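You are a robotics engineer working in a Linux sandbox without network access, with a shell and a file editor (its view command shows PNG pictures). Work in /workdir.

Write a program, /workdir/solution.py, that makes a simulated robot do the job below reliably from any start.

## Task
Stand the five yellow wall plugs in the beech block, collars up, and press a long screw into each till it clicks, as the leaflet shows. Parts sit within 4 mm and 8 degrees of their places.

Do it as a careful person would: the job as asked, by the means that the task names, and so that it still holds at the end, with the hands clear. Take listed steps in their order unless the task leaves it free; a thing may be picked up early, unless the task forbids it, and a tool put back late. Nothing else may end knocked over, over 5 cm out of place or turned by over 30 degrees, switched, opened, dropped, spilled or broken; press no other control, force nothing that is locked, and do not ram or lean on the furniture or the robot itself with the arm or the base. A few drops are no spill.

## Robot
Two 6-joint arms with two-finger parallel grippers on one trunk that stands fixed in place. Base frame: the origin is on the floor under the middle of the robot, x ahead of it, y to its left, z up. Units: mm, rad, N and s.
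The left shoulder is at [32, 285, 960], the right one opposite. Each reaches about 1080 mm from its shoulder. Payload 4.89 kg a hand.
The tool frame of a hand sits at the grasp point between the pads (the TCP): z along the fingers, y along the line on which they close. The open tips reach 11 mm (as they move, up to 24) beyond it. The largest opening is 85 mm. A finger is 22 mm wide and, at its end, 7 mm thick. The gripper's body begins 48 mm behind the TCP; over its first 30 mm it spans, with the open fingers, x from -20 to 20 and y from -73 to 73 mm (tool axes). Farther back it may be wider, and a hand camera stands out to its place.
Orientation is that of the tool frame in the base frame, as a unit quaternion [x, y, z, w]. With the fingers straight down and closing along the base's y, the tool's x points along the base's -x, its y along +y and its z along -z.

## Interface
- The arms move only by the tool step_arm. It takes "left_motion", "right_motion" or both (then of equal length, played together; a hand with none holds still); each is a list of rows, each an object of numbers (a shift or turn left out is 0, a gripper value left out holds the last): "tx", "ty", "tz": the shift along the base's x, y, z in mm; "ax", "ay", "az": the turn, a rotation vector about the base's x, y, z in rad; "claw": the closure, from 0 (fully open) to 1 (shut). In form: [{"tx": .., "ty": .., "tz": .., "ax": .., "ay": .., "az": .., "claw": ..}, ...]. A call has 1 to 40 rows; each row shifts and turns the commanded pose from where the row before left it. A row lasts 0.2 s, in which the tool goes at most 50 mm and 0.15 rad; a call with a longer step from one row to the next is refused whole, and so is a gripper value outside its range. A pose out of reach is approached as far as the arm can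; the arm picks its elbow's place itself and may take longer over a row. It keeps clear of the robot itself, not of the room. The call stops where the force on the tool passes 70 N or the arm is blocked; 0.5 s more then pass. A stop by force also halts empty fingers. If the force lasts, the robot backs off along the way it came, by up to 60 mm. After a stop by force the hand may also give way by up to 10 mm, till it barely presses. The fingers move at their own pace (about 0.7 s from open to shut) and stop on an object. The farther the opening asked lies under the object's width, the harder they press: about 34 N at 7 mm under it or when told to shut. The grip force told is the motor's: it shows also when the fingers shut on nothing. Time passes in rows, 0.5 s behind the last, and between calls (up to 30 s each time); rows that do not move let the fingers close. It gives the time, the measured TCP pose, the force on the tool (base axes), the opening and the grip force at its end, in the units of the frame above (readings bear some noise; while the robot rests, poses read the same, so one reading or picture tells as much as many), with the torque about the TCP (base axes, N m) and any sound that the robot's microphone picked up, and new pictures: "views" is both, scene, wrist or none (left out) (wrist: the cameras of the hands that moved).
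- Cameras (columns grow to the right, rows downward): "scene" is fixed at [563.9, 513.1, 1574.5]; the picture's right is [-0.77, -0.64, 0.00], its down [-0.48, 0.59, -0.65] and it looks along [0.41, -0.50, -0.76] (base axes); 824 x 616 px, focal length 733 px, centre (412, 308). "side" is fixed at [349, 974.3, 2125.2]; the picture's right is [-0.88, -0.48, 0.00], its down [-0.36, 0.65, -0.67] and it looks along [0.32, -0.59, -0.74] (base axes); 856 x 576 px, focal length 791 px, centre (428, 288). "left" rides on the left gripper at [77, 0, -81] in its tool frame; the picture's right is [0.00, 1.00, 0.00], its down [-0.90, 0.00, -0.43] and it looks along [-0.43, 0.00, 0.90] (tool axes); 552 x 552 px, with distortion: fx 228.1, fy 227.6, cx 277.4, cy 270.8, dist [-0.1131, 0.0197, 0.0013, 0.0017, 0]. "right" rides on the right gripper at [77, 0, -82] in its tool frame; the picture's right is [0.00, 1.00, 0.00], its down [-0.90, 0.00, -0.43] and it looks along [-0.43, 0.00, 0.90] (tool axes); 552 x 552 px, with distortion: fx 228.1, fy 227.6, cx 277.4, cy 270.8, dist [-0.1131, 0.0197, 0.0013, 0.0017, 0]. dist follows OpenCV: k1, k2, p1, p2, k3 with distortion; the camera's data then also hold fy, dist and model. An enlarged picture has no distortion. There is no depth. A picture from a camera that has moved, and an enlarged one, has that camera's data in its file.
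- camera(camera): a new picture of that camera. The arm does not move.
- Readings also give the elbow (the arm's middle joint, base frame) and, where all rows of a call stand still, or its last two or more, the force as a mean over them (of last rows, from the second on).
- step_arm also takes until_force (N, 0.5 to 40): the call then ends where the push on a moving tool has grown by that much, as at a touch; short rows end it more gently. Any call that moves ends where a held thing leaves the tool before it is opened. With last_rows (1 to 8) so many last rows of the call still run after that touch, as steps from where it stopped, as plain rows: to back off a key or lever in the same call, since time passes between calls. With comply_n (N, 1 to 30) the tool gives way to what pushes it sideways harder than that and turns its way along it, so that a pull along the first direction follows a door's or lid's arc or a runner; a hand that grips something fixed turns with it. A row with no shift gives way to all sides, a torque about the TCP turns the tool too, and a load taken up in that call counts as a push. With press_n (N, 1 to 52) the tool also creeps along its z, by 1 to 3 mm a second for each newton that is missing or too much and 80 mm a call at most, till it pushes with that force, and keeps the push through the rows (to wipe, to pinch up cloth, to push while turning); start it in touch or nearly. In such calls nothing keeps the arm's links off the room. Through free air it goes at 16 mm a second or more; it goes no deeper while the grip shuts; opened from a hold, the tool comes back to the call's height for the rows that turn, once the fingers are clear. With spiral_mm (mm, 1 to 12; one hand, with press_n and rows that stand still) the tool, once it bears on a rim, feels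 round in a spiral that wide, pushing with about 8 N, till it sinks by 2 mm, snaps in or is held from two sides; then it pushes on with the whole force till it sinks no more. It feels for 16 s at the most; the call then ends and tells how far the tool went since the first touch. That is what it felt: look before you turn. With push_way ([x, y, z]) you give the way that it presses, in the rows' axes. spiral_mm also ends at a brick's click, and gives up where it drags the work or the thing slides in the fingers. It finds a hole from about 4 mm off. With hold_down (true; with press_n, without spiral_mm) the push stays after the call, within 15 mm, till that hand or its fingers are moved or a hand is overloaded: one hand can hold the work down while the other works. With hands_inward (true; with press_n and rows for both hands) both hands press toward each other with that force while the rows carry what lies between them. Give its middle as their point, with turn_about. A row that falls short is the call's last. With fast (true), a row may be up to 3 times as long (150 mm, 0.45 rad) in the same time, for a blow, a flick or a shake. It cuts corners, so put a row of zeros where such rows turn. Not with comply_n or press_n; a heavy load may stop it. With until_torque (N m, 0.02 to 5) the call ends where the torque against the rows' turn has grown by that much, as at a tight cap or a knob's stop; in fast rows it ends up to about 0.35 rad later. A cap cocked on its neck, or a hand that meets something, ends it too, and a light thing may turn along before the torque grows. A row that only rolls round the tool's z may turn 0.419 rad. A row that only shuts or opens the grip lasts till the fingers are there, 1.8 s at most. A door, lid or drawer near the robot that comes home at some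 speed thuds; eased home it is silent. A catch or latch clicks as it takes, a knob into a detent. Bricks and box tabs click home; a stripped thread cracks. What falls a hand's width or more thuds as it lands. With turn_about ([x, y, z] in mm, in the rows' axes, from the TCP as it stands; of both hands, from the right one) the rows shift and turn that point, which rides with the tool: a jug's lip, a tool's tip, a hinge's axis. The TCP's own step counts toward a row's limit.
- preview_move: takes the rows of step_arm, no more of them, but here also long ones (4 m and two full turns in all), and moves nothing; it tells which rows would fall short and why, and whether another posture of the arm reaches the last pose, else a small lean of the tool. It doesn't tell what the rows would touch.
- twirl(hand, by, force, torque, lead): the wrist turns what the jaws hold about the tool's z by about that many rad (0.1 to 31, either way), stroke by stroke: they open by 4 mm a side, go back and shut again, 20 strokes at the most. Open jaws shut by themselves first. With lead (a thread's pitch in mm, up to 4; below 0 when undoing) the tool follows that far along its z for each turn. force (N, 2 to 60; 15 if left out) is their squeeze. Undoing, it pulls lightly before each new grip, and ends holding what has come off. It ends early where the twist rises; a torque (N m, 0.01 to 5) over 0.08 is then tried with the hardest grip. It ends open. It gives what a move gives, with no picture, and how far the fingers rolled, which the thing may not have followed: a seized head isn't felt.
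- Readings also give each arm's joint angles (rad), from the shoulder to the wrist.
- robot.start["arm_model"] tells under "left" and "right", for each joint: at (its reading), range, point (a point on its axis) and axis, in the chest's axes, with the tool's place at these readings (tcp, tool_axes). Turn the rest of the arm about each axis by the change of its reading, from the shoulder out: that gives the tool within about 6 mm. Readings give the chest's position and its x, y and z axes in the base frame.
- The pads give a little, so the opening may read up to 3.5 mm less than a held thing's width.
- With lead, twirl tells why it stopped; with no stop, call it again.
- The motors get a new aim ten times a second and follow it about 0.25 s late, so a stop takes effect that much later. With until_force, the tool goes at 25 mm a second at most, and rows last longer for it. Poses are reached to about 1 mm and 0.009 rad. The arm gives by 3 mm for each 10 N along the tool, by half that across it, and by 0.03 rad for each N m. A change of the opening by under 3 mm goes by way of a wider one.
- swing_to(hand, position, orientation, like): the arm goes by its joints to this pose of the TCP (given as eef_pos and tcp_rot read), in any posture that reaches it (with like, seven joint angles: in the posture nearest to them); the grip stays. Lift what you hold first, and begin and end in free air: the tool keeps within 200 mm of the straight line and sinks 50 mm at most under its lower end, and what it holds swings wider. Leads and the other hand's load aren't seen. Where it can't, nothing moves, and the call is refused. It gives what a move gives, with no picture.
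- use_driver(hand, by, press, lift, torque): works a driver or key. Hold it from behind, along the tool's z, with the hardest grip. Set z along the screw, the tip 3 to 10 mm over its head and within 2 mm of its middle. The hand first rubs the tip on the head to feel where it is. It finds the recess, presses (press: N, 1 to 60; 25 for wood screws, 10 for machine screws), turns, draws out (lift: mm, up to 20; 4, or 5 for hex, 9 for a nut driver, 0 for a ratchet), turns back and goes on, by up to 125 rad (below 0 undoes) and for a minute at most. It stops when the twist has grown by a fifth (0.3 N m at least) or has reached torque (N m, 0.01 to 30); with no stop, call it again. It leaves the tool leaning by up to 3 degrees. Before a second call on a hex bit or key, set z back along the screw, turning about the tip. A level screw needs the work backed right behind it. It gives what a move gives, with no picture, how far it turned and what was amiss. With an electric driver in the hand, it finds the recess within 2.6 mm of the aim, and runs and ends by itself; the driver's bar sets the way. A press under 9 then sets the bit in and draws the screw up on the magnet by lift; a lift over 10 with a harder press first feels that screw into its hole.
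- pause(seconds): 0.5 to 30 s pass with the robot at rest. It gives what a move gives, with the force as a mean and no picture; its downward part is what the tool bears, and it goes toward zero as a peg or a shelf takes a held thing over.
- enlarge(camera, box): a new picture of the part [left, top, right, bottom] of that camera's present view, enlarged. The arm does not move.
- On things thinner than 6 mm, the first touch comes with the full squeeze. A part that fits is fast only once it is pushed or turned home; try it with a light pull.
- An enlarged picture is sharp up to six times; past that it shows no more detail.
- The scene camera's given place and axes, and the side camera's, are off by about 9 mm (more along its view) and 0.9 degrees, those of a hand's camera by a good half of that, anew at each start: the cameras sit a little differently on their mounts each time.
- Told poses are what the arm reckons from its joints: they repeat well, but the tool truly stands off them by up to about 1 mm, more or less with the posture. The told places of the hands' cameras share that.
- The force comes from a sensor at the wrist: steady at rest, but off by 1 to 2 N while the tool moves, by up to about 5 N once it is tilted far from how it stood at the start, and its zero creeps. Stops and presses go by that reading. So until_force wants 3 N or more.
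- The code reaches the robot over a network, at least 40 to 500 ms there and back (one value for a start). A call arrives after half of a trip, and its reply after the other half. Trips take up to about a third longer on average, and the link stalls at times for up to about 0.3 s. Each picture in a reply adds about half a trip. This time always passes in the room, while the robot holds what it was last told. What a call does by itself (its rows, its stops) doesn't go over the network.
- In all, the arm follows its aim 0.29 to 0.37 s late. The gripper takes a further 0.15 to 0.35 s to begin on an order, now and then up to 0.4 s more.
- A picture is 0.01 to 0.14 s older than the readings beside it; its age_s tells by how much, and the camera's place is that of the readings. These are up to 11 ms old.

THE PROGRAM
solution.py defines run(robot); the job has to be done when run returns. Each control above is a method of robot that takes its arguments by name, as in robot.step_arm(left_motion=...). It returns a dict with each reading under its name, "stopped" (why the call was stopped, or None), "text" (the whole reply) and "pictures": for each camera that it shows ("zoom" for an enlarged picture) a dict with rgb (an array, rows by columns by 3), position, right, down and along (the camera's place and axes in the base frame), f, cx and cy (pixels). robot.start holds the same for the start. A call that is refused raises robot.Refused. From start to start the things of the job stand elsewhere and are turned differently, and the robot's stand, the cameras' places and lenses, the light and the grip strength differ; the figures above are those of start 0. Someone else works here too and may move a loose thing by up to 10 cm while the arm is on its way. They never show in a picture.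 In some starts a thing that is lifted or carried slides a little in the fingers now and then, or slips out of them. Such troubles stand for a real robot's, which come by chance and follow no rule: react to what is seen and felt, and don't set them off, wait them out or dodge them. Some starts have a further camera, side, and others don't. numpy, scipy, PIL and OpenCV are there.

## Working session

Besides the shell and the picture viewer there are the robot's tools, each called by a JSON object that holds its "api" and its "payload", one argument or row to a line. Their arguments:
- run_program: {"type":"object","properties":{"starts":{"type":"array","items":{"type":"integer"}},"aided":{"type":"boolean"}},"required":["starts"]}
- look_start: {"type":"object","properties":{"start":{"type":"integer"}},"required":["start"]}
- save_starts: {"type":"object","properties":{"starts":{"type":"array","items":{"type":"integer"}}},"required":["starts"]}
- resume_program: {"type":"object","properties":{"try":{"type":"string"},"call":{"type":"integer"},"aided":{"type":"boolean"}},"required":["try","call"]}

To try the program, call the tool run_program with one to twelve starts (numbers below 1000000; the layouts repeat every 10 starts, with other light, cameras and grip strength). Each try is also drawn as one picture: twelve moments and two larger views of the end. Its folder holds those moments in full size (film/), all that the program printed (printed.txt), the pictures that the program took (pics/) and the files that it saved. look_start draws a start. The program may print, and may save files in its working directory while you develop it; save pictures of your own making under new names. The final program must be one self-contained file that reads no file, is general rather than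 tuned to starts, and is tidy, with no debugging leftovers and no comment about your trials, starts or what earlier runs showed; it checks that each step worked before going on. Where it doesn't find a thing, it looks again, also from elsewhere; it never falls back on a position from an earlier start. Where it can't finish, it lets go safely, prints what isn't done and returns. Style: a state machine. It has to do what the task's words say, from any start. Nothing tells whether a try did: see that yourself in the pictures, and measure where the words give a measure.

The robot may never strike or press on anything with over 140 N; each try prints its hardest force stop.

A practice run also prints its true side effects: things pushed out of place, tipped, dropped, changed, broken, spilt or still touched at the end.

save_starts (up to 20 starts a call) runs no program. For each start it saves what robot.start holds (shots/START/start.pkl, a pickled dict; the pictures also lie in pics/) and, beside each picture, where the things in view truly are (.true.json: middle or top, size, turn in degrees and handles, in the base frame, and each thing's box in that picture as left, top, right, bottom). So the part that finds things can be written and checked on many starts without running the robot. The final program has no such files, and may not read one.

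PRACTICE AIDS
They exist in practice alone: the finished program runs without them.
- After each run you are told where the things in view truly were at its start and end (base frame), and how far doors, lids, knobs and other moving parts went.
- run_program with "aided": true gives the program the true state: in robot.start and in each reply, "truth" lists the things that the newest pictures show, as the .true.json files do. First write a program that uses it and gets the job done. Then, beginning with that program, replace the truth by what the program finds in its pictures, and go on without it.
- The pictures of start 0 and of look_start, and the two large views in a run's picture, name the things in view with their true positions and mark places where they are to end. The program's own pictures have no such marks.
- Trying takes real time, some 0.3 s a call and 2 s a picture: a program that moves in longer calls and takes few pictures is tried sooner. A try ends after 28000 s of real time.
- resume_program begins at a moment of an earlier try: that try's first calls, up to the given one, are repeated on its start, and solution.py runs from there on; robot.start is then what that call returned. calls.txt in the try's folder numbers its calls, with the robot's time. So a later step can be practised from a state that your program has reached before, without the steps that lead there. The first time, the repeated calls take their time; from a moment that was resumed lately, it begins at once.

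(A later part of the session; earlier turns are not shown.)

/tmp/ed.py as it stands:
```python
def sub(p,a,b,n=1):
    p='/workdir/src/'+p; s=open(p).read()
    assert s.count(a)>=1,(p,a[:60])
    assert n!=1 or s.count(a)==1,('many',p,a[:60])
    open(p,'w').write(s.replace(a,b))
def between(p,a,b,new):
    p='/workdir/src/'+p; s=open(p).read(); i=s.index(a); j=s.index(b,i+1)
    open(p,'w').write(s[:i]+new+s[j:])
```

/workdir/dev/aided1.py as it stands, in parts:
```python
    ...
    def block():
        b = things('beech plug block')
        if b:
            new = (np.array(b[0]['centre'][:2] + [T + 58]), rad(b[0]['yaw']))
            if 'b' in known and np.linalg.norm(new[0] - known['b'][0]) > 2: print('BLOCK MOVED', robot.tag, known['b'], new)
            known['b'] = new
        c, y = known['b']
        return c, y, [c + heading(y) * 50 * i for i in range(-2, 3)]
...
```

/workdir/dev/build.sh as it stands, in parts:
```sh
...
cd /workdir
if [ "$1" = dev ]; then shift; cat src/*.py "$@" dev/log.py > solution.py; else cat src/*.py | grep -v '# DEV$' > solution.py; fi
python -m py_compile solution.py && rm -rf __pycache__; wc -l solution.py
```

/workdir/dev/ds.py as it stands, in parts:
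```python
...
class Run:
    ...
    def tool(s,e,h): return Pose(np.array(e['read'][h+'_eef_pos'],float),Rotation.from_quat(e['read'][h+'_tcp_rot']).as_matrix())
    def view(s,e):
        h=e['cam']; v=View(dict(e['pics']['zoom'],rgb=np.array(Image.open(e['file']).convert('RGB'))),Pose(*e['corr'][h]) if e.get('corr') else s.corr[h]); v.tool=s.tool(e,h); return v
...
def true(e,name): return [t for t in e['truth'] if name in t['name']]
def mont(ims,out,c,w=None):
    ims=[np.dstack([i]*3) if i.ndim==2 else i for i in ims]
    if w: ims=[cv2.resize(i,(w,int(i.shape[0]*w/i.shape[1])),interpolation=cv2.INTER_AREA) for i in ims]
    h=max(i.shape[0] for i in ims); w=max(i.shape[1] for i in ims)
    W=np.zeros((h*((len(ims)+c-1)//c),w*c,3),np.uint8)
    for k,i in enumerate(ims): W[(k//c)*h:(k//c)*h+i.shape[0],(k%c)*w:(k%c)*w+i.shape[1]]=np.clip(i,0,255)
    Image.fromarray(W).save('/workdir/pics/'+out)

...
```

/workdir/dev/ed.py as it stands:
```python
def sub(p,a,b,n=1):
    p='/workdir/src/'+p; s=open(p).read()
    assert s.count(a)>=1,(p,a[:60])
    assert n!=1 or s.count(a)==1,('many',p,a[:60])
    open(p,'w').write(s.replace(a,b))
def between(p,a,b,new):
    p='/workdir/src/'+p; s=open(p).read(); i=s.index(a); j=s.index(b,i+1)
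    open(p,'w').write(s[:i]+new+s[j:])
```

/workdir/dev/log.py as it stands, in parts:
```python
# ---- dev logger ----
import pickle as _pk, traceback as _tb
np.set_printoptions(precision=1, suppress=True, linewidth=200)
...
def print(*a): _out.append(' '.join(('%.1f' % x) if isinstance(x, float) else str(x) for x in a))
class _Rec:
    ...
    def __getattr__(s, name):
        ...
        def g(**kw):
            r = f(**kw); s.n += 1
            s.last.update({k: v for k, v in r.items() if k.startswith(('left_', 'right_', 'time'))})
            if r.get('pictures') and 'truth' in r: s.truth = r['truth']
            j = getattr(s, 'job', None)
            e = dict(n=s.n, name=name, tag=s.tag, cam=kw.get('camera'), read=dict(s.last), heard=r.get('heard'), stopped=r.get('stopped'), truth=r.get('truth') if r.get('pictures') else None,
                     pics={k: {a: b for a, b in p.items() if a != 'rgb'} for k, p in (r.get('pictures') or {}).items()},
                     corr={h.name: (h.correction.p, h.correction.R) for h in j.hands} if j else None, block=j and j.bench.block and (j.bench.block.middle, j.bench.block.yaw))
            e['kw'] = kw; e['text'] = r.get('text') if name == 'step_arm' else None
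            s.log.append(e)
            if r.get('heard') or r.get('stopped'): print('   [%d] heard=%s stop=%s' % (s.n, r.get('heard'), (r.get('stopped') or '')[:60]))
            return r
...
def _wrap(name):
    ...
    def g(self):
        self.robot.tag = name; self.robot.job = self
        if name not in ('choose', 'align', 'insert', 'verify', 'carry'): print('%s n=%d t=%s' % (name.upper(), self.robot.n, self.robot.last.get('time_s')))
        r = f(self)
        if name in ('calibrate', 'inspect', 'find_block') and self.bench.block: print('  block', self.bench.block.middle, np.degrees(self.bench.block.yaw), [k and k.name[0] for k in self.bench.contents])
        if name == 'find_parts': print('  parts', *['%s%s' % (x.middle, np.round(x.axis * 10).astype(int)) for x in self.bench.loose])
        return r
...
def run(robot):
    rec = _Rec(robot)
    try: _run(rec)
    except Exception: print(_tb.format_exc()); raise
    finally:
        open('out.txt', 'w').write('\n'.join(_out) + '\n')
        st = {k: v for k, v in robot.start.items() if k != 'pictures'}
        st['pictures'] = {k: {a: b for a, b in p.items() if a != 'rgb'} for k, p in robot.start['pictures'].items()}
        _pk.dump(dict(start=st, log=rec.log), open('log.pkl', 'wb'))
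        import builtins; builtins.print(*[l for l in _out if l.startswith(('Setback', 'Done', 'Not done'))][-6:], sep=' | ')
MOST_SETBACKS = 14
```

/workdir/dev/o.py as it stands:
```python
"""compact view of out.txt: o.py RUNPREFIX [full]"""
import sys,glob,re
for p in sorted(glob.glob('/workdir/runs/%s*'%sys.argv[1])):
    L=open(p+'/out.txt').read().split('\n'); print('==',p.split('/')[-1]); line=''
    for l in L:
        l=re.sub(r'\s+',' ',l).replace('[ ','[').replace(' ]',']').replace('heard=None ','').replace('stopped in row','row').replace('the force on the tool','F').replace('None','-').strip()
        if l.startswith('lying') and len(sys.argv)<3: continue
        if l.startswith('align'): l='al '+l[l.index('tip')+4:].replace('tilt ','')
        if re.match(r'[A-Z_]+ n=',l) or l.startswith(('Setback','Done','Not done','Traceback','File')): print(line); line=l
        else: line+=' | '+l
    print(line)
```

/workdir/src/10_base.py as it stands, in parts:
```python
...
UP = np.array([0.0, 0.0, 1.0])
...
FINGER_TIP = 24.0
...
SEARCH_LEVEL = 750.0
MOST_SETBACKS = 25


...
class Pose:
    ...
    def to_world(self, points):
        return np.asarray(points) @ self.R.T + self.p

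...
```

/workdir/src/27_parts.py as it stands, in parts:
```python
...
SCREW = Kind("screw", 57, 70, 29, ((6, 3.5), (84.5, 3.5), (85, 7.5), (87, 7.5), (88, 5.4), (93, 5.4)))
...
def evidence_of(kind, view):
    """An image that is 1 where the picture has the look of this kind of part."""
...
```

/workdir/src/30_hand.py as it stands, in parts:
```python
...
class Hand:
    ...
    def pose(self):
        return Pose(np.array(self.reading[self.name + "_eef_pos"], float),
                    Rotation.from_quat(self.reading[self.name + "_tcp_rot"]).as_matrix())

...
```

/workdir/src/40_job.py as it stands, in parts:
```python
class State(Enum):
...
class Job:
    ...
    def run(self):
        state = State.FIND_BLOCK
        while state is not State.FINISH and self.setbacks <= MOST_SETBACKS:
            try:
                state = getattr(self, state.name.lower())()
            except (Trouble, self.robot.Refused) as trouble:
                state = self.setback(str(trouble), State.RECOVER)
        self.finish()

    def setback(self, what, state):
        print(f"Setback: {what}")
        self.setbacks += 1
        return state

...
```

```bash
cd /workdir && for s in 3 7 9; do python dev/o.py 012_start$s | sed -E 's/\| al [^|]*//g; s/\| verify[^|]*//; s/\[[0-9]+\] heard=snap[^|]*\|//; s/ t=[0-9.]+//' | cut -c1-250 | grep -v '^RECOVER'; done
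```

```text
== 012_start3

FIND_BLOCK n=0 | block [770.7 6.4 796.3] -88.0 [-, -, -, -, -]
CALIBRATE n=3 | [28] stop=row 11 (left hand): F changed | block [770.1 -2.7 798.4] -87.7 [-, -, -, -, -]
FIND_PARTS n=29 | parts [868.4 313.2 759.4][0 10 0] [906.4 313.8 759.4][0 10 0] [944.8 314.6 759.4][0 10 0] [982.8 315.1 759.4][0 10 0] [1021.4 315.7 759.4][0 10 0]
PICK n=35 | DROP at 14 33 [884.9 143.5 800.6] [-0.2 0.9 -0.5]
Setback: forced drop
INSPECT n=45 | block [770.1 -2.7 798.4] -87.7 [-, -, -, -, -]
FIND_PARTS n=52 | parts [906.2 314.3 759.4][0 10 0] [907.5 148.9 745.9][-3 9 0] [944.1 314.5 759.4][0 10 0] [982.2 315.3 759.4][0 10 0] [1020.4 315.9 759.4][0 10 0]
PICK n=59 | sunk 25.1 [-0.5 -0.6 0.9] False 
PICK n=77 | DROP at 11 32 [942.3 201.1 794.9] [-0.2 0.9 -0.3]
Setback: forced drop
INSPECT n=86 | block [770.1 -2.7 798.4] -87.7 [-, -, -, -, 'p']
FIND_PARTS n=93 | parts [907.4 148.5 745.8][-3 9 0] [982.7 315. 759.4][0 10 0] [1020.5 315.8 759.4][0 10 0]
PICK n=100 | sunk 26.8 [-0.2 0.7 -0.3] False 
PICK n=118 | sunk 25.5 [-0.4 1. 0.5] False 
PICK n=135
LAY_DOWN n=142 | [145] stop=row 9 (left hand): F changed
FIND_PARTS n=147 | parts [759.2 210.4 745.7][8 6 0]
PICK n=153 | [158] stop=row 7 (left hand): F changed | sunk 27.0 [0.9 0. 0.1] False 
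FIND_PARTS n=173 | parts [987.8 218.6 751.9][-7 8 0]
PICK n=180 | [184] stop=row 5 (left hand): F changed
Setback: the fingers did not get the plug
FIND_PARTS n=187 | parts [988.8 216.8 755.7][-6 8 0]
PICK n=199
Setback: the plug lies the other way round
PICK n=201
Setback: the plug lies the other way round
FIND_PARTS n=204
Setback: no plug is within reach | parts
INSPECT n=230 | block [770.1 -2.7 798.4] -87.7 [-, 'p', 'p', 'p', 'p']
FIND_PARTS n=236 | parts [905.6 -287.9 792.9][0 0 -10] [914.3 -247.7 792.9][0 0 -10] [918.3 -208.6 792.9][0 0 -10] [917.6 -169.8 792.9][0 0 -10] [923.2 -131.9 792.9][0 0 -10]
PICK n=242 | DROP at 20 22 [774.4 38.3 948.9] [0. -0. -1.]
Setback: forced drop
INSPECT n=252 | block [770.1 -2.7 798.4] -87.7 [-, 'p', 'p', 'p', 'p']
FIND_PARTS n=259 | parts [912. -245.7 792.9][0 0 -10] [917.7 -207.4 792.9][0 0 -10] [919.7 -168.8 792.9][0 0 -10] [923.8 -128.2 792.9][0 0 -10]
PICK n=265 |  sunk 28.0 [-0.4 -0.5 1.8] True 
PICK n=284 | DROP at 17 17 [769.9 -1.8 953.1] [-0. -0. -1.] | [293] heard=thud stop=
Setback: forced drop
INSPECT n=294 | block [770.1 -2.7 798.4] -87.7 [-, 's', 'p', 'p', 'p']
FIND_PARTS n=301 | parts [919.5 -169.8 792.9][0 0 -10] [924.1 -126.5 792.9][0 0 -10]
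PICK n=307 |  sunk 31.1 [-0.3 0.6 3.1] True 
PICK n=326 |  sunk 28.0 [0.1 1.4 2.5] True 
FIND_PARTS n=344 | parts [1078.1 52.8 792.9][0 0 -10]
PICK n=358
Setback: the screw is not where it was
FIND_PARTS n=361 | parts [975.9 141.1 747.3][-7 -7 0]
PICK n=375
LAY_DOWN n=381 | [385] stop=row 8 (left hand): F changed
FIND_PARTS n=387 | parts [1067.6 -8.6 792.9][0 0 -10] [1072.5 22. 792.9][0 0 -10] [1083. 83. 792.9][0 0 -10]
PICK n=401
Setback: the screw is not where it was
FIND_PARTS n=404 | parts [1078.1 52.8 792.9][0 0 -10] [769. 218.1 747.4][8 6 0]
PICK n=418 |  sunk 34.6 [-0.7 0.7 18.5] True 
INSPECT n=438 | block [770.1 -2.7 798.4] -87.7 [-, 's', 's', 's', 's']
FINISH n=445
Not done: 1 of the plugs and 1 of the screws are not in place. | 
== 012_start7

FIND_BLOCK n=0 | block [806.3 -37.1 799.3] 168.5 [-, -, -, -, -]
CALIBRATE n=3 | [28] stop=row 9 (left hand): F changed | block [807.4 -38.6 798.2] 167.9 [-, -, -, -, -]
FIND_PARTS n=29 | parts [876.6 271.9 759.2][0 10 0] [914.8 271.8 759.2][0 10 0] [952.9 271.8 759.2][0 10 0] [991.3 271.9 759.2][0 10 0] [1029.3 272. 759.2][0 10 0]
PICK n=35 | DROP at 7 31 [896.5 223.1 791.7] [-0.1 1. -0.2]
Setback: forced drop
INSPECT n=45 | block [807.4 -38.6 798.2] 167.9 [-, -, -, -, -]
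FIND_PARTS n=52 | parts [897.3 223.2 754.][-2 10 0] [914.2 271.8 759.2][0 10 0] [952.6 271.7 759.2][0 10 0] [990.7 272. 759.2][0 10 0] [1028.9 271.8 759.2][0 10 0]
PICK n=59 | sunk 25.1 [-0.1 -0.3 0.7] False 
PICK n=77 | DROP at 14 30 [985.4 116.1 806.8] [-0.1 0.8 -0.6]
Setback: forced drop
INSPECT n=86 | block [807.4 -38.6 798.2] 167.9 ['p', -, -, -, -]
FIND_PARTS n=93 | parts [896.5 223.2 754.2][-2 10 0] [913. 271.9 759.2][0 10 0] [1025.9 102.1 745.7][-6 8 0] [1027.8 272. 759.2][0 10 0]
PICK n=100 | sunk 25.6 [0. 0.5 0.] False 
PICK n=118
LAY_DOWN n=125 | [128] stop=row 8 (left hand): F changed
FIND_PARTS n=130 | parts [757.5 268.3 744.9][7 7 0] [895.4 223. 753.3][-2 10 0] [1026.2 101.8 744.7][-6 8 0]
PICK n=136 | [141] stop=row 7 (left hand): F changed | sunk 25.4 [0.1 -0.3 -0.2] False 
PICK n=155
LAY_DOWN n=162 | [165] stop=row 8 (left hand): F changed
FIND_PARTS n=167 | parts [760.3 149.5 744.7][8 6 0] [1026.2 102. 744.6][-6 8 0]
PICK n=173 | [178] stop=row 7 (left hand): F changed | sunk 25.8 [1.5 3. 1.1] False 
FIND_PARTS n=193
Setback: no plug is within reach | parts
INSPECT n=219 | block [807.4 -38.6 798.2] 167.9 ['p', 'p', 'p', 'p', -]
FIND_PARTS n=225 | parts [887.3 -346.8 792.7][0 0 -10] [895.2 -306.1 792.7][0 0 -10] [900. -267.3 792.7][0 0 -10] [900. -229. 792.7][0 0 -10] [906.2 -191.9 792.7][0 0 -10]
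PICK n=231 | DROP at 15 19 [910.5 -94.9 936.9] [0. 0. -1.] | [240] heard=thud stop=
Setback: forced drop
INSPECT n=241 | block [807.4 -38.6 798.2] 167.9 ['p', 'p', 'p', 'p', -]
FIND_PARTS n=248 | parts [893.8 -306.3 792.7][0 0 -10] [898.3 -267.5 792.7][0 0 -10] [900.3 -227.7 792.7][0 0 -10] [906.8 -188. 792.7][0 0 -10]
PICK n=254 |  sunk 28.8 [-0.2 -0.7 3.1] True 
PICK n=273 | DROP at 14 16 [860. -57.8 948.1] [0. -0. -1.] | [282] heard=thud stop=
Setback: forced drop
INSPECT n=283 | block [807.4 -38.6 798.2] 167.9 ['s', 'p', 'p', 'p', -]
FIND_PARTS n=290 | parts [900.2 -227.7 792.7][0 0 -10] [906.7 -188.1 792.7][0 0 -10]
PICK n=296 |  sunk 29.1 [0.3 -0.5 1.9] True 
PICK n=315 |  sunk 31.3 [-1.3 -0.6 21.6] True 
FIND_PARTS n=334 | parts [919.9 67.6 744.3][-10 -1 0]
PICK n=348
LAY_DOWN n=354
FIND_PARTS n=360 | parts [828.5 128.1 744.7][8 5 0]
PICK n=374
LAY_DOWN n=380
FIND_PARTS n=385 | parts [768.7 187. 745.3][8 6 0]
PICK n=399 |  sunk 32.4 [0. 0. 22.4] True 
INSPECT n=419 | block [807.4 -38.6 798.2] 167.9 ['s', 's', 's', 's', -]
FINISH n=426
Not done: 1 of the plugs and 1 of the screws are not in place. | 
== 012_start9

FIND_BLOCK n=0 | block [896. 78.8 807.1] -5.9 [-, -, -, -, -]
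CALIBRATE n=3 | [28] stop=row 10 (left hand): F changed | block [890.8 81.9 798.1] -6.7 [-, -, -, -, -]
FIND_PARTS n=29 | parts [870.4 309.6 759.1][0 10 0] [908.6 309.9 759.1][0 10 0] [947. 310.2 759.1][0 10 0] [985.1 310.5 759.1][0 10 0] [1023.4 310.9 759.1][0 10 0]
PICK n=35 | DROP at 12 32 [934.1 232.1 801.9] [-0.2 0.9 -0.4]
Setback: forced drop
INSPECT n=45 | block [890.8 81.9 798.1] -6.7 [-, -, -, -, -]
FIND_PARTS n=52 | parts [908.9 309.8 759.1][0 10 0] [947. 310.1 759.1][0 10 0] [959.3 238.3 754.8][-6 8 0] [985. 310.4 759.1][0 10 0] [1023.6 310.8 759.1][0 10 0]
PICK n=58 | sunk 25.1 [0. -0.1 0.] False 
PICK n=76 | DROP at 7 31 [962.3 274.9 790.9] [-0.1 1. -0.2]
Setback: forced drop
INSPECT n=86 | block [890.8 81.9 798.1] -6.7 [-, -, -, -, 'p']
FIND_PARTS n=93 | parts [960.4 238.7 759.1][-6 8 0] [970.8 276.2 749.6][-3 10 0] [986.9 310.3 759.1][0 10 0] [1025.4 310.8 759.1][0 10 0]
PICK n=99 | sunk 25.8 [0.9 -0.4 -0.2] False 
PICK n=117 | [122] stop=row 7 (left hand): F changed
Setback: the fingers did not get the plug
FIND_PARTS n=125 | parts [964.4 239.8 755.3][-6 8 0] [973.6 276.2 749.1][-3 10 0] [989.6 310.6 759.1][0 10 0]
PICK n=131
LAY_DOWN n=137 | [140] stop=row 6 (left hand): F changed
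FIND_PARTS n=142 | parts [761.2 297. 745.][7 7 0] [965.8 240. 759.1][-6 8 0] [974.8 276.2 749.5][-3 10 0]
PICK n=148 | sunk 25.0 [0. 3.6 0.7] False 
PICK n=166 | [171] stop=row 7 (left hand): F changed
Setback: the fingers did not get the plug
FIND_PARTS n=174 | parts [965.4 240.1 759.1][-6 8 0] [975.2 276.2 749.4][-3 10 0]
PICK n=180 | [184] stop=row 6 (left hand): F changed
Setback: the fingers did not get the plug
FIND_PARTS n=187
Setback: no plug is within reach | parts
INSPECT n=212 | block [890.8 81.9 798.1] -6.7 [-, -, 'p', 'p', 'p']
FIND_PARTS n=219 | parts [841.6 -292.5 792.6][0 0 -10] [846.3 -251.4 792.6][0 0 -10] [847.1 -212.3 792.6][0 0 -10] [843.8 -173.8 792.6][0 0 -10] [846.4 -136.2 792.6][0 0 -10]
PICK n=226 | DROP at 21 25 [993.8 38.6 939.8] [0. 0. -1.] | [235] heard=thud stop=
Setback: forced drop
INSPECT n=236 | block [890.8 81.9 798.1] -6.7 [-, -, 'p', 'p', 'p']
FIND_PARTS n=243 | parts [846.4 -251. 792.6][0 0 -10] [847.1 -211.6 792.6][0 0 -10] [846. -173. 792.6][0 0 -10] [846.7 -133.1 792.6][0 0 -10]
PICK n=250 |  sunk 34.1 [0. -0.3 12.9] True 
PICK n=269 |  sunk 29.8 [-1.1 -0.3 21.9] True 
PICK n=288 |  sunk 30.2 [-0.7 -1. 19.9] True 
INSPECT n=307 | block [890.8 81.9 798.1] -6.7 [-, -, 's', 's', 's']
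FINISH n=314
Not done: 2 of the plugs and 2 of the screws are not in place. | 
```

```bash
cd /workdir && python - <<'E'
exec(open('/workdir/dev/ed.py').read())
sub('10_base.py',"MOST_SETBACKS = 25\n","\n# The job is given up after so many setbacks, or so many states in all.\nMOST_SETBACKS = 25\nMOST_STATES = 260\n")
sub('40_job.py','''        while state is not State.FINISH and self.setbacks <= MOST_SETBACKS:
            try:
                state = getattr(self, state.name.lower())()
            except (Trouble, self.robot.Refused) as trouble:
                state = self.setback(str(trouble), State.RECOVER)
''','''        for _ in range(MOST_STATES):
            try:
                state = getattr(self, state.name.lower())()
            except (Trouble, self.robot.Refused) as trouble:
                state = self.setback(str(trouble), State.RECOVER)
            if state is State.FINISH or self.setbacks > MOST_SETBACKS:
                break
''')
s=open('dev/log.py').read()
s=s.replace("            r = f(**kw); s.n += 1\n","            if s.n > 750 or _tm.time() - s.t0 > 1500: raise RuntimeError('dev cap')\n            r = f(**kw); s.n += 1\n")
s=s.replace("import pickle as _pk,","import time as _tm, copy as _cp, pickle as _pk,").replace("s.n = 0\n","s.n = 0; s.t0 = _tm.time(); s.benches = []\n")
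s=s.replace("        if name == 'find_parts': print(","        if name in ('find_parts', 'lay_down'):\n            b = self.bench; rd = lambda x: (x.kind.name, x.tip, x.axis); bx = lambda x: (x.pose.p, x.pose.R, x.half)\n            self.robot.benches.append(_cp.deepcopy(dict(n=self.robot.n, block=(b.block.middle, b.block.yaw), contents=[k and k.name for k in b.contents], loose=[rd(x) for x in b.loose], saddles=[bx(x) for x in b.saddles], stand=[bx(x) for x in b.stand], bare=b.bare, misses=b.misses)))\n        if name == 'find_parts': print(")
s=s.replace("dict(start=st, log=rec.log)","dict(start=st, log=rec.log, benches=rec.benches)")
open('dev/log.py','w').write(s)
E
cd runs/012_start4/pics && ls | sort -n | tail -n +150 | xargs rm; cd /workdir
cat > /tmp/a.py <<'E'
exec(open('dev/ds.py').read())
ims=[]
for s,ns in ((3,(180,199)),(9,(117,166,180))):
    r=Run('runs/012_start%d'%s)
    for n in ns:
        for e in r.log[n:n+9]:
            if e['tag']!='pick': break
            if 'zoom' in e['pics']:
                ims.append(r.view(e).rgb); print([(t['centre'],t['yaw'],t['tilt']) for t in true(e,'yellow') if t['centre'][2]<757], true(e,'tray')[:1])
            elif 'left_motion' in e['kw']:
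                T=r.tool(e,'left'); print(s,e['n'],T.to_world(FINGER_TIP*UP),T.R[:,2],e['read']['left_grip_width'],e['read']['left_wrist_force'],(e['stopped'] or '')[:20])
mont(ims,'a.png',5,320)
E
python /tmp/a.py
```

```text
3 181 [974.17 233.98 855.45] [ 0.11 -0.13 -0.99] 18.7 [0.7, -1.2, -0.2] 
[([988.0, 218.0, 755.0], -147.0, 101)] [{'name': 'grey plug tray', 'centre': [944.0, 315.0, 749.0], 'size': [170.0, 205.0, 19.0], 'yaw': -89.0, 'tilt': 0, 'foot_top_z': [740.0, 759.0]}]
3 183 [989.04 214.82 756.38] [ 0.12 -0.13 -0.98] 18.5 [0.5, -0.3, -0.4] 
3 184 [989.26 215.13 755.38] [ 0.12 -0.13 -0.98] 18.7 [0.2, 0.1, 0.7] stopped in row 5 (le
3 185 [989.36 215.13 755.98] [ 0.12 -0.13 -0.98] 18.7 [0.0, -0.4, -0.2] 
3 186 [989.36 215.03 756.08] [ 0.12 -0.13 -0.98] 19.5 [-0.1, -0.7, -0.3] 
3 187 [984.36 219.84 790.28] [ 0.12 -0.13 -0.98] 19.5 [0.3, -0.7, -0.2] 
3 200 [976.25 231.72 859.26] [ 0.11 -0.14 -0.98] 19.2 [0.0, -1.4, 0.0] 
[([988.0, 218.0, 755.0], -147.0, 101)] [{'name': 'grey plug tray', 'centre': [944.0, 315.0, 749.0], 'size': [170.0, 205.0, 19.0], 'yaw': -89.0, 'tilt': 0, 'foot_top_z': [740.0, 759.0]}]
3 202 [945.51 261.   844.21] [ 0.4  -0.42 -0.82] 19.2 [0.1, -1.2, -0.8] 
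[([988.0, 218.0, 755.0], -147.0, 101)] [{'name': 'grey plug tray', 'centre': [944.0, 315.0, 749.0], 'size': [170.0, 205.0, 19.0], 'yaw': -89.0, 'tilt': 0, 'foot_top_z': [740.0, 759.0]}]
9 118 [930.73 220.21 856.43] [ 0.28  0.19 -0.94] 19.9 [0.7, 0.8, 0.8] 
[([962.0, 240.0, 755.0], 29.0, 79), ([971.0, 276.0, 750.0], -161.0, 89)] [{'name': 'grey plug tray', 'centre': [949.0, 310.0, 749.0], 'size': [170.0, 205.0, 19.0], 'yaw': -90.0, 'tilt': 0, 'foot_top_z': [740.0, 759.0]}]
9 121 [960.08 239.14 761.89] [ 0.28  0.2  -0.94] 19.6 [1.0, 0.8, 0.8] 
9 122 [961.81 239.92 757.92] [ 0.28  0.2  -0.94] 19.6 [1.4, 1.0, 2.3] stopped in row 7 (le
9 123 [960.71 239.22 758.12] [ 0.28  0.2  -0.94] 19.6 [1.1, 1.2, 0.8] 
9 124 [960.71 239.22 758.02] [ 0.28  0.2  -0.94] 19.9 [1.0, 1.0, 1.1] 
9 125 [951.41 232.21 791.42] [ 0.28  0.2  -0.94] 19.9 [1.5, 0.7, -0.2] 
9 167 [936.4  220.16 856.13] [ 0.28  0.19 -0.94] 19.9 [1.9, 0.2, 0.3] 
[([964.0, 240.0, 755.0], 29.0, 79), ([973.0, 276.0, 750.0], -161.0, 89)] [{'name': 'grey plug tray', 'centre': [951.0, 310.0, 749.0], 'size': [170.0, 205.0, 19.0], 'yaw': -90.0, 'tilt': 0, 'foot_top_z': [740.0, 759.0]}]
9 170 [959.84 240.81 762.52] [ 0.28  0.2  -0.94] 19.9 [1.8, 0.1, 1.6] 
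9 171 [962.38 241.06 758.12] [ 0.27  0.2  -0.94] 19.9 [1.8, 0.2, 2.3] stopped in row 7 (le
9 172 [961.84 240.88 758.24] [ 0.28  0.2  -0.94] 19.9 [1.9, 0.3, 1.2] 
9 173 [961.94 241.08 758.24] [ 0.28  0.2  -0.94] 19.9 [1.8, 0.4, 1.5] 
9 174 [952.64 234.08 791.84] [ 0.28  0.2  -0.94] 19.9 [1.8, 0.6, 0.8] 
9 181 [929.18 217.29 852.97] [ 0.33  0.23 -0.91] 18.8 [2.2, 0.4, 1.8] 
[([964.0, 240.0, 755.0], 29.0, 79), ([973.0, 276.0, 750.0], -161.0, 89)] [{'name': 'grey plug tray', 'centre': [951.0, 310.0, 749.0], 'size': [170.0, 205.0, 19.0], 'yaw': -90.0, 'tilt': 0, 'foot_top_z': [740.0, 759.0]}]
9 183 [964.54 239.01 760.75] [ 0.33  0.24 -0.91] 18.8 [1.8, 0.0, 2.0] 
9 184 [964.54 240.01 758.85] [ 0.33  0.24 -0.91] 18.8 [2.3, 0.3, 2.6] stopped in row 6 (le
9 185 [963.54 239.51 758.75] [ 0.33  0.24 -0.91] 18.8 [1.8, 0.3, 1.4] 
9 186 [963.59 239.48 758.86] [ 0.33  0.24 -0.91] 19.9 [1.1, 0.0, 2.4] 
9 187 [952.71 231.73 791.08] [ 0.33  0.24 -0.91] 19.9 [1.6, 0.2, 0.7] 
```

View /workdir/pics/a.png

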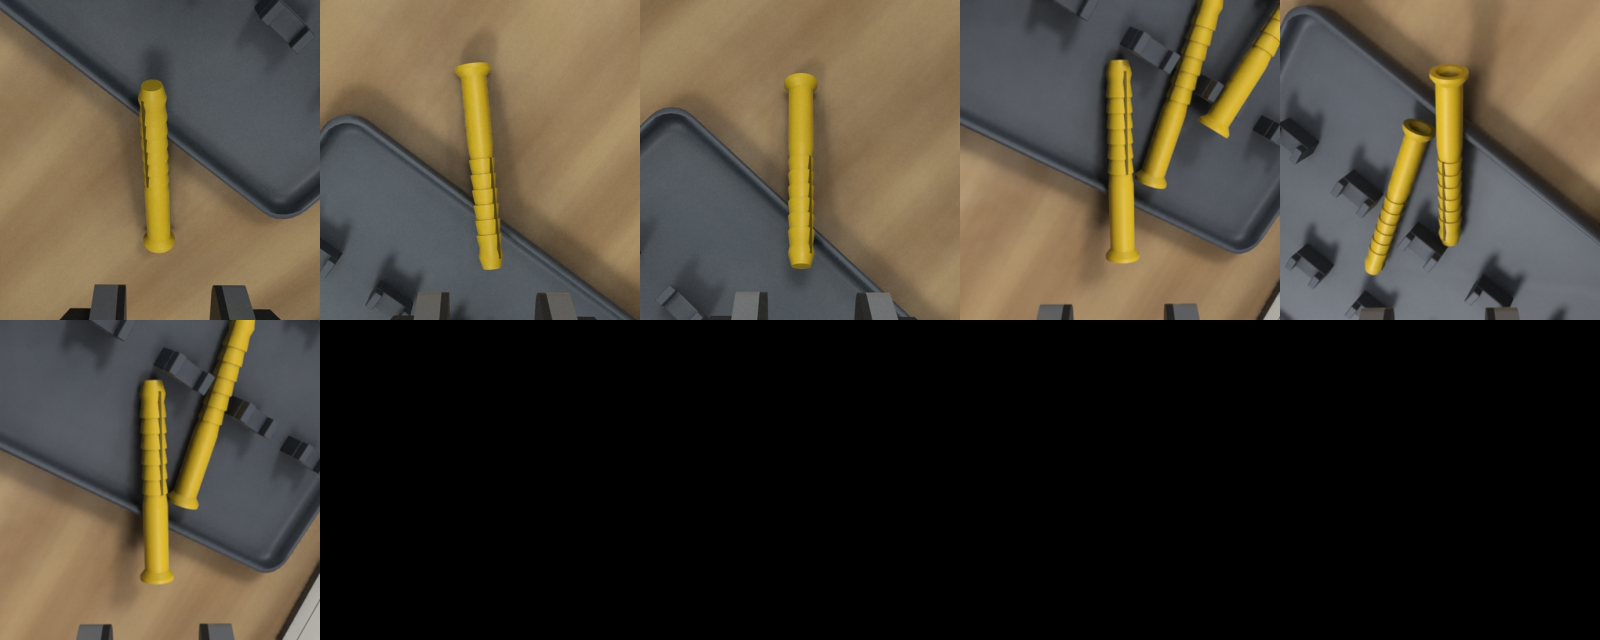

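```bash
cd /workdir && cat > /tmp/a.py <<'E'
exec(open('dev/ds.py').read())
ims=[]
for s,ns in ((3,(375,418)),(7,(348,374))):
    r=Run('runs/012_start%d'%s)
    for n in ns:
        e=[e for e in r.shots if e['n']>n][0]; v=r.view(e)
        ims+=[v.rgb,evidence_of(SCREW,v)*255]
r=Run('runs/012_start3')
for e in [e for e in r.shots if 361<e['n']<376][-3:-1]:
    v=r.view(e); ims+=[v.rgb,evidence_of(SCREW,v)*255]
mont(ims,'a.png',4,380)
E
python /tmp/a.py; grep -n lying runs/012_start3/out.txt | tail -22 | cut -c1-80
```

```text
186:  lying [1107.9  -72.5  743.7] [-10.   2.   0.] 0.26
187:  lying [1026.  -363.5  750.2] [10. -2.  0.] 0.18
192:  lying [ 775.3 -130.   746.8] [10.  0.  0.] 0.36
193:  lying [ 736.6 -106.6  797.5] [  1. -10.   0.] 0.21
194:  lying [814.6 -90.4 747.4] [  0. -10.   0.] 0.33
195:  lying [743.6 -83.  795.5] [-0. 10.  0.] 0.32
196:  lying [744.  -68.6 806.5] [-0. 10.  0.] 0.17
197:  lying [804.2 -84.9 749.1] [-0. 10.  0.] 0.22
198:  lying [ 963.8 -362.7  749.7] [-10.  -2.   0.] 0.26
199:  lying [796.2 -12.6 812. ] [  0. -10.   0.] 0.26
200:  lying [ 929.6 -408.7  749.1] [-1. 10.  0.] 0.30
201:  lying [1024.6 -362.7  750.2] [10. -2.  0.] 0.19
202:  lying [769.  218.1 747.4] [8. 6. 0.] 0.58
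203:  lying [803.7 -71.9 780.7] [  0. -10.   0.] 0.26
204:  lying [798.2  83.1 779.5] [-0. 10.  0.] 0.27
205:  lying [803.2 -58.  780.8] [  0. -10.   0.] 0.26
206:  lying [801.7 -23.5 781.8] [-0. 10.  0.] 0.25
207:  lying [800.1  22.6 781.2] [-0. 10.  0.] 0.24
208:  lying [800.   28.8 781.2] [-0. 10.  0.] 0.24
209:  lying [731.3 -87.1 746. ] [-0. 10.  0.] 0.40
210:  lying [929.7 233.2 748.3] [10.  0.  0.] 0.34
211:  lying [725.6  78.5 746.4] [  0. -10.   0.] 0.40
```

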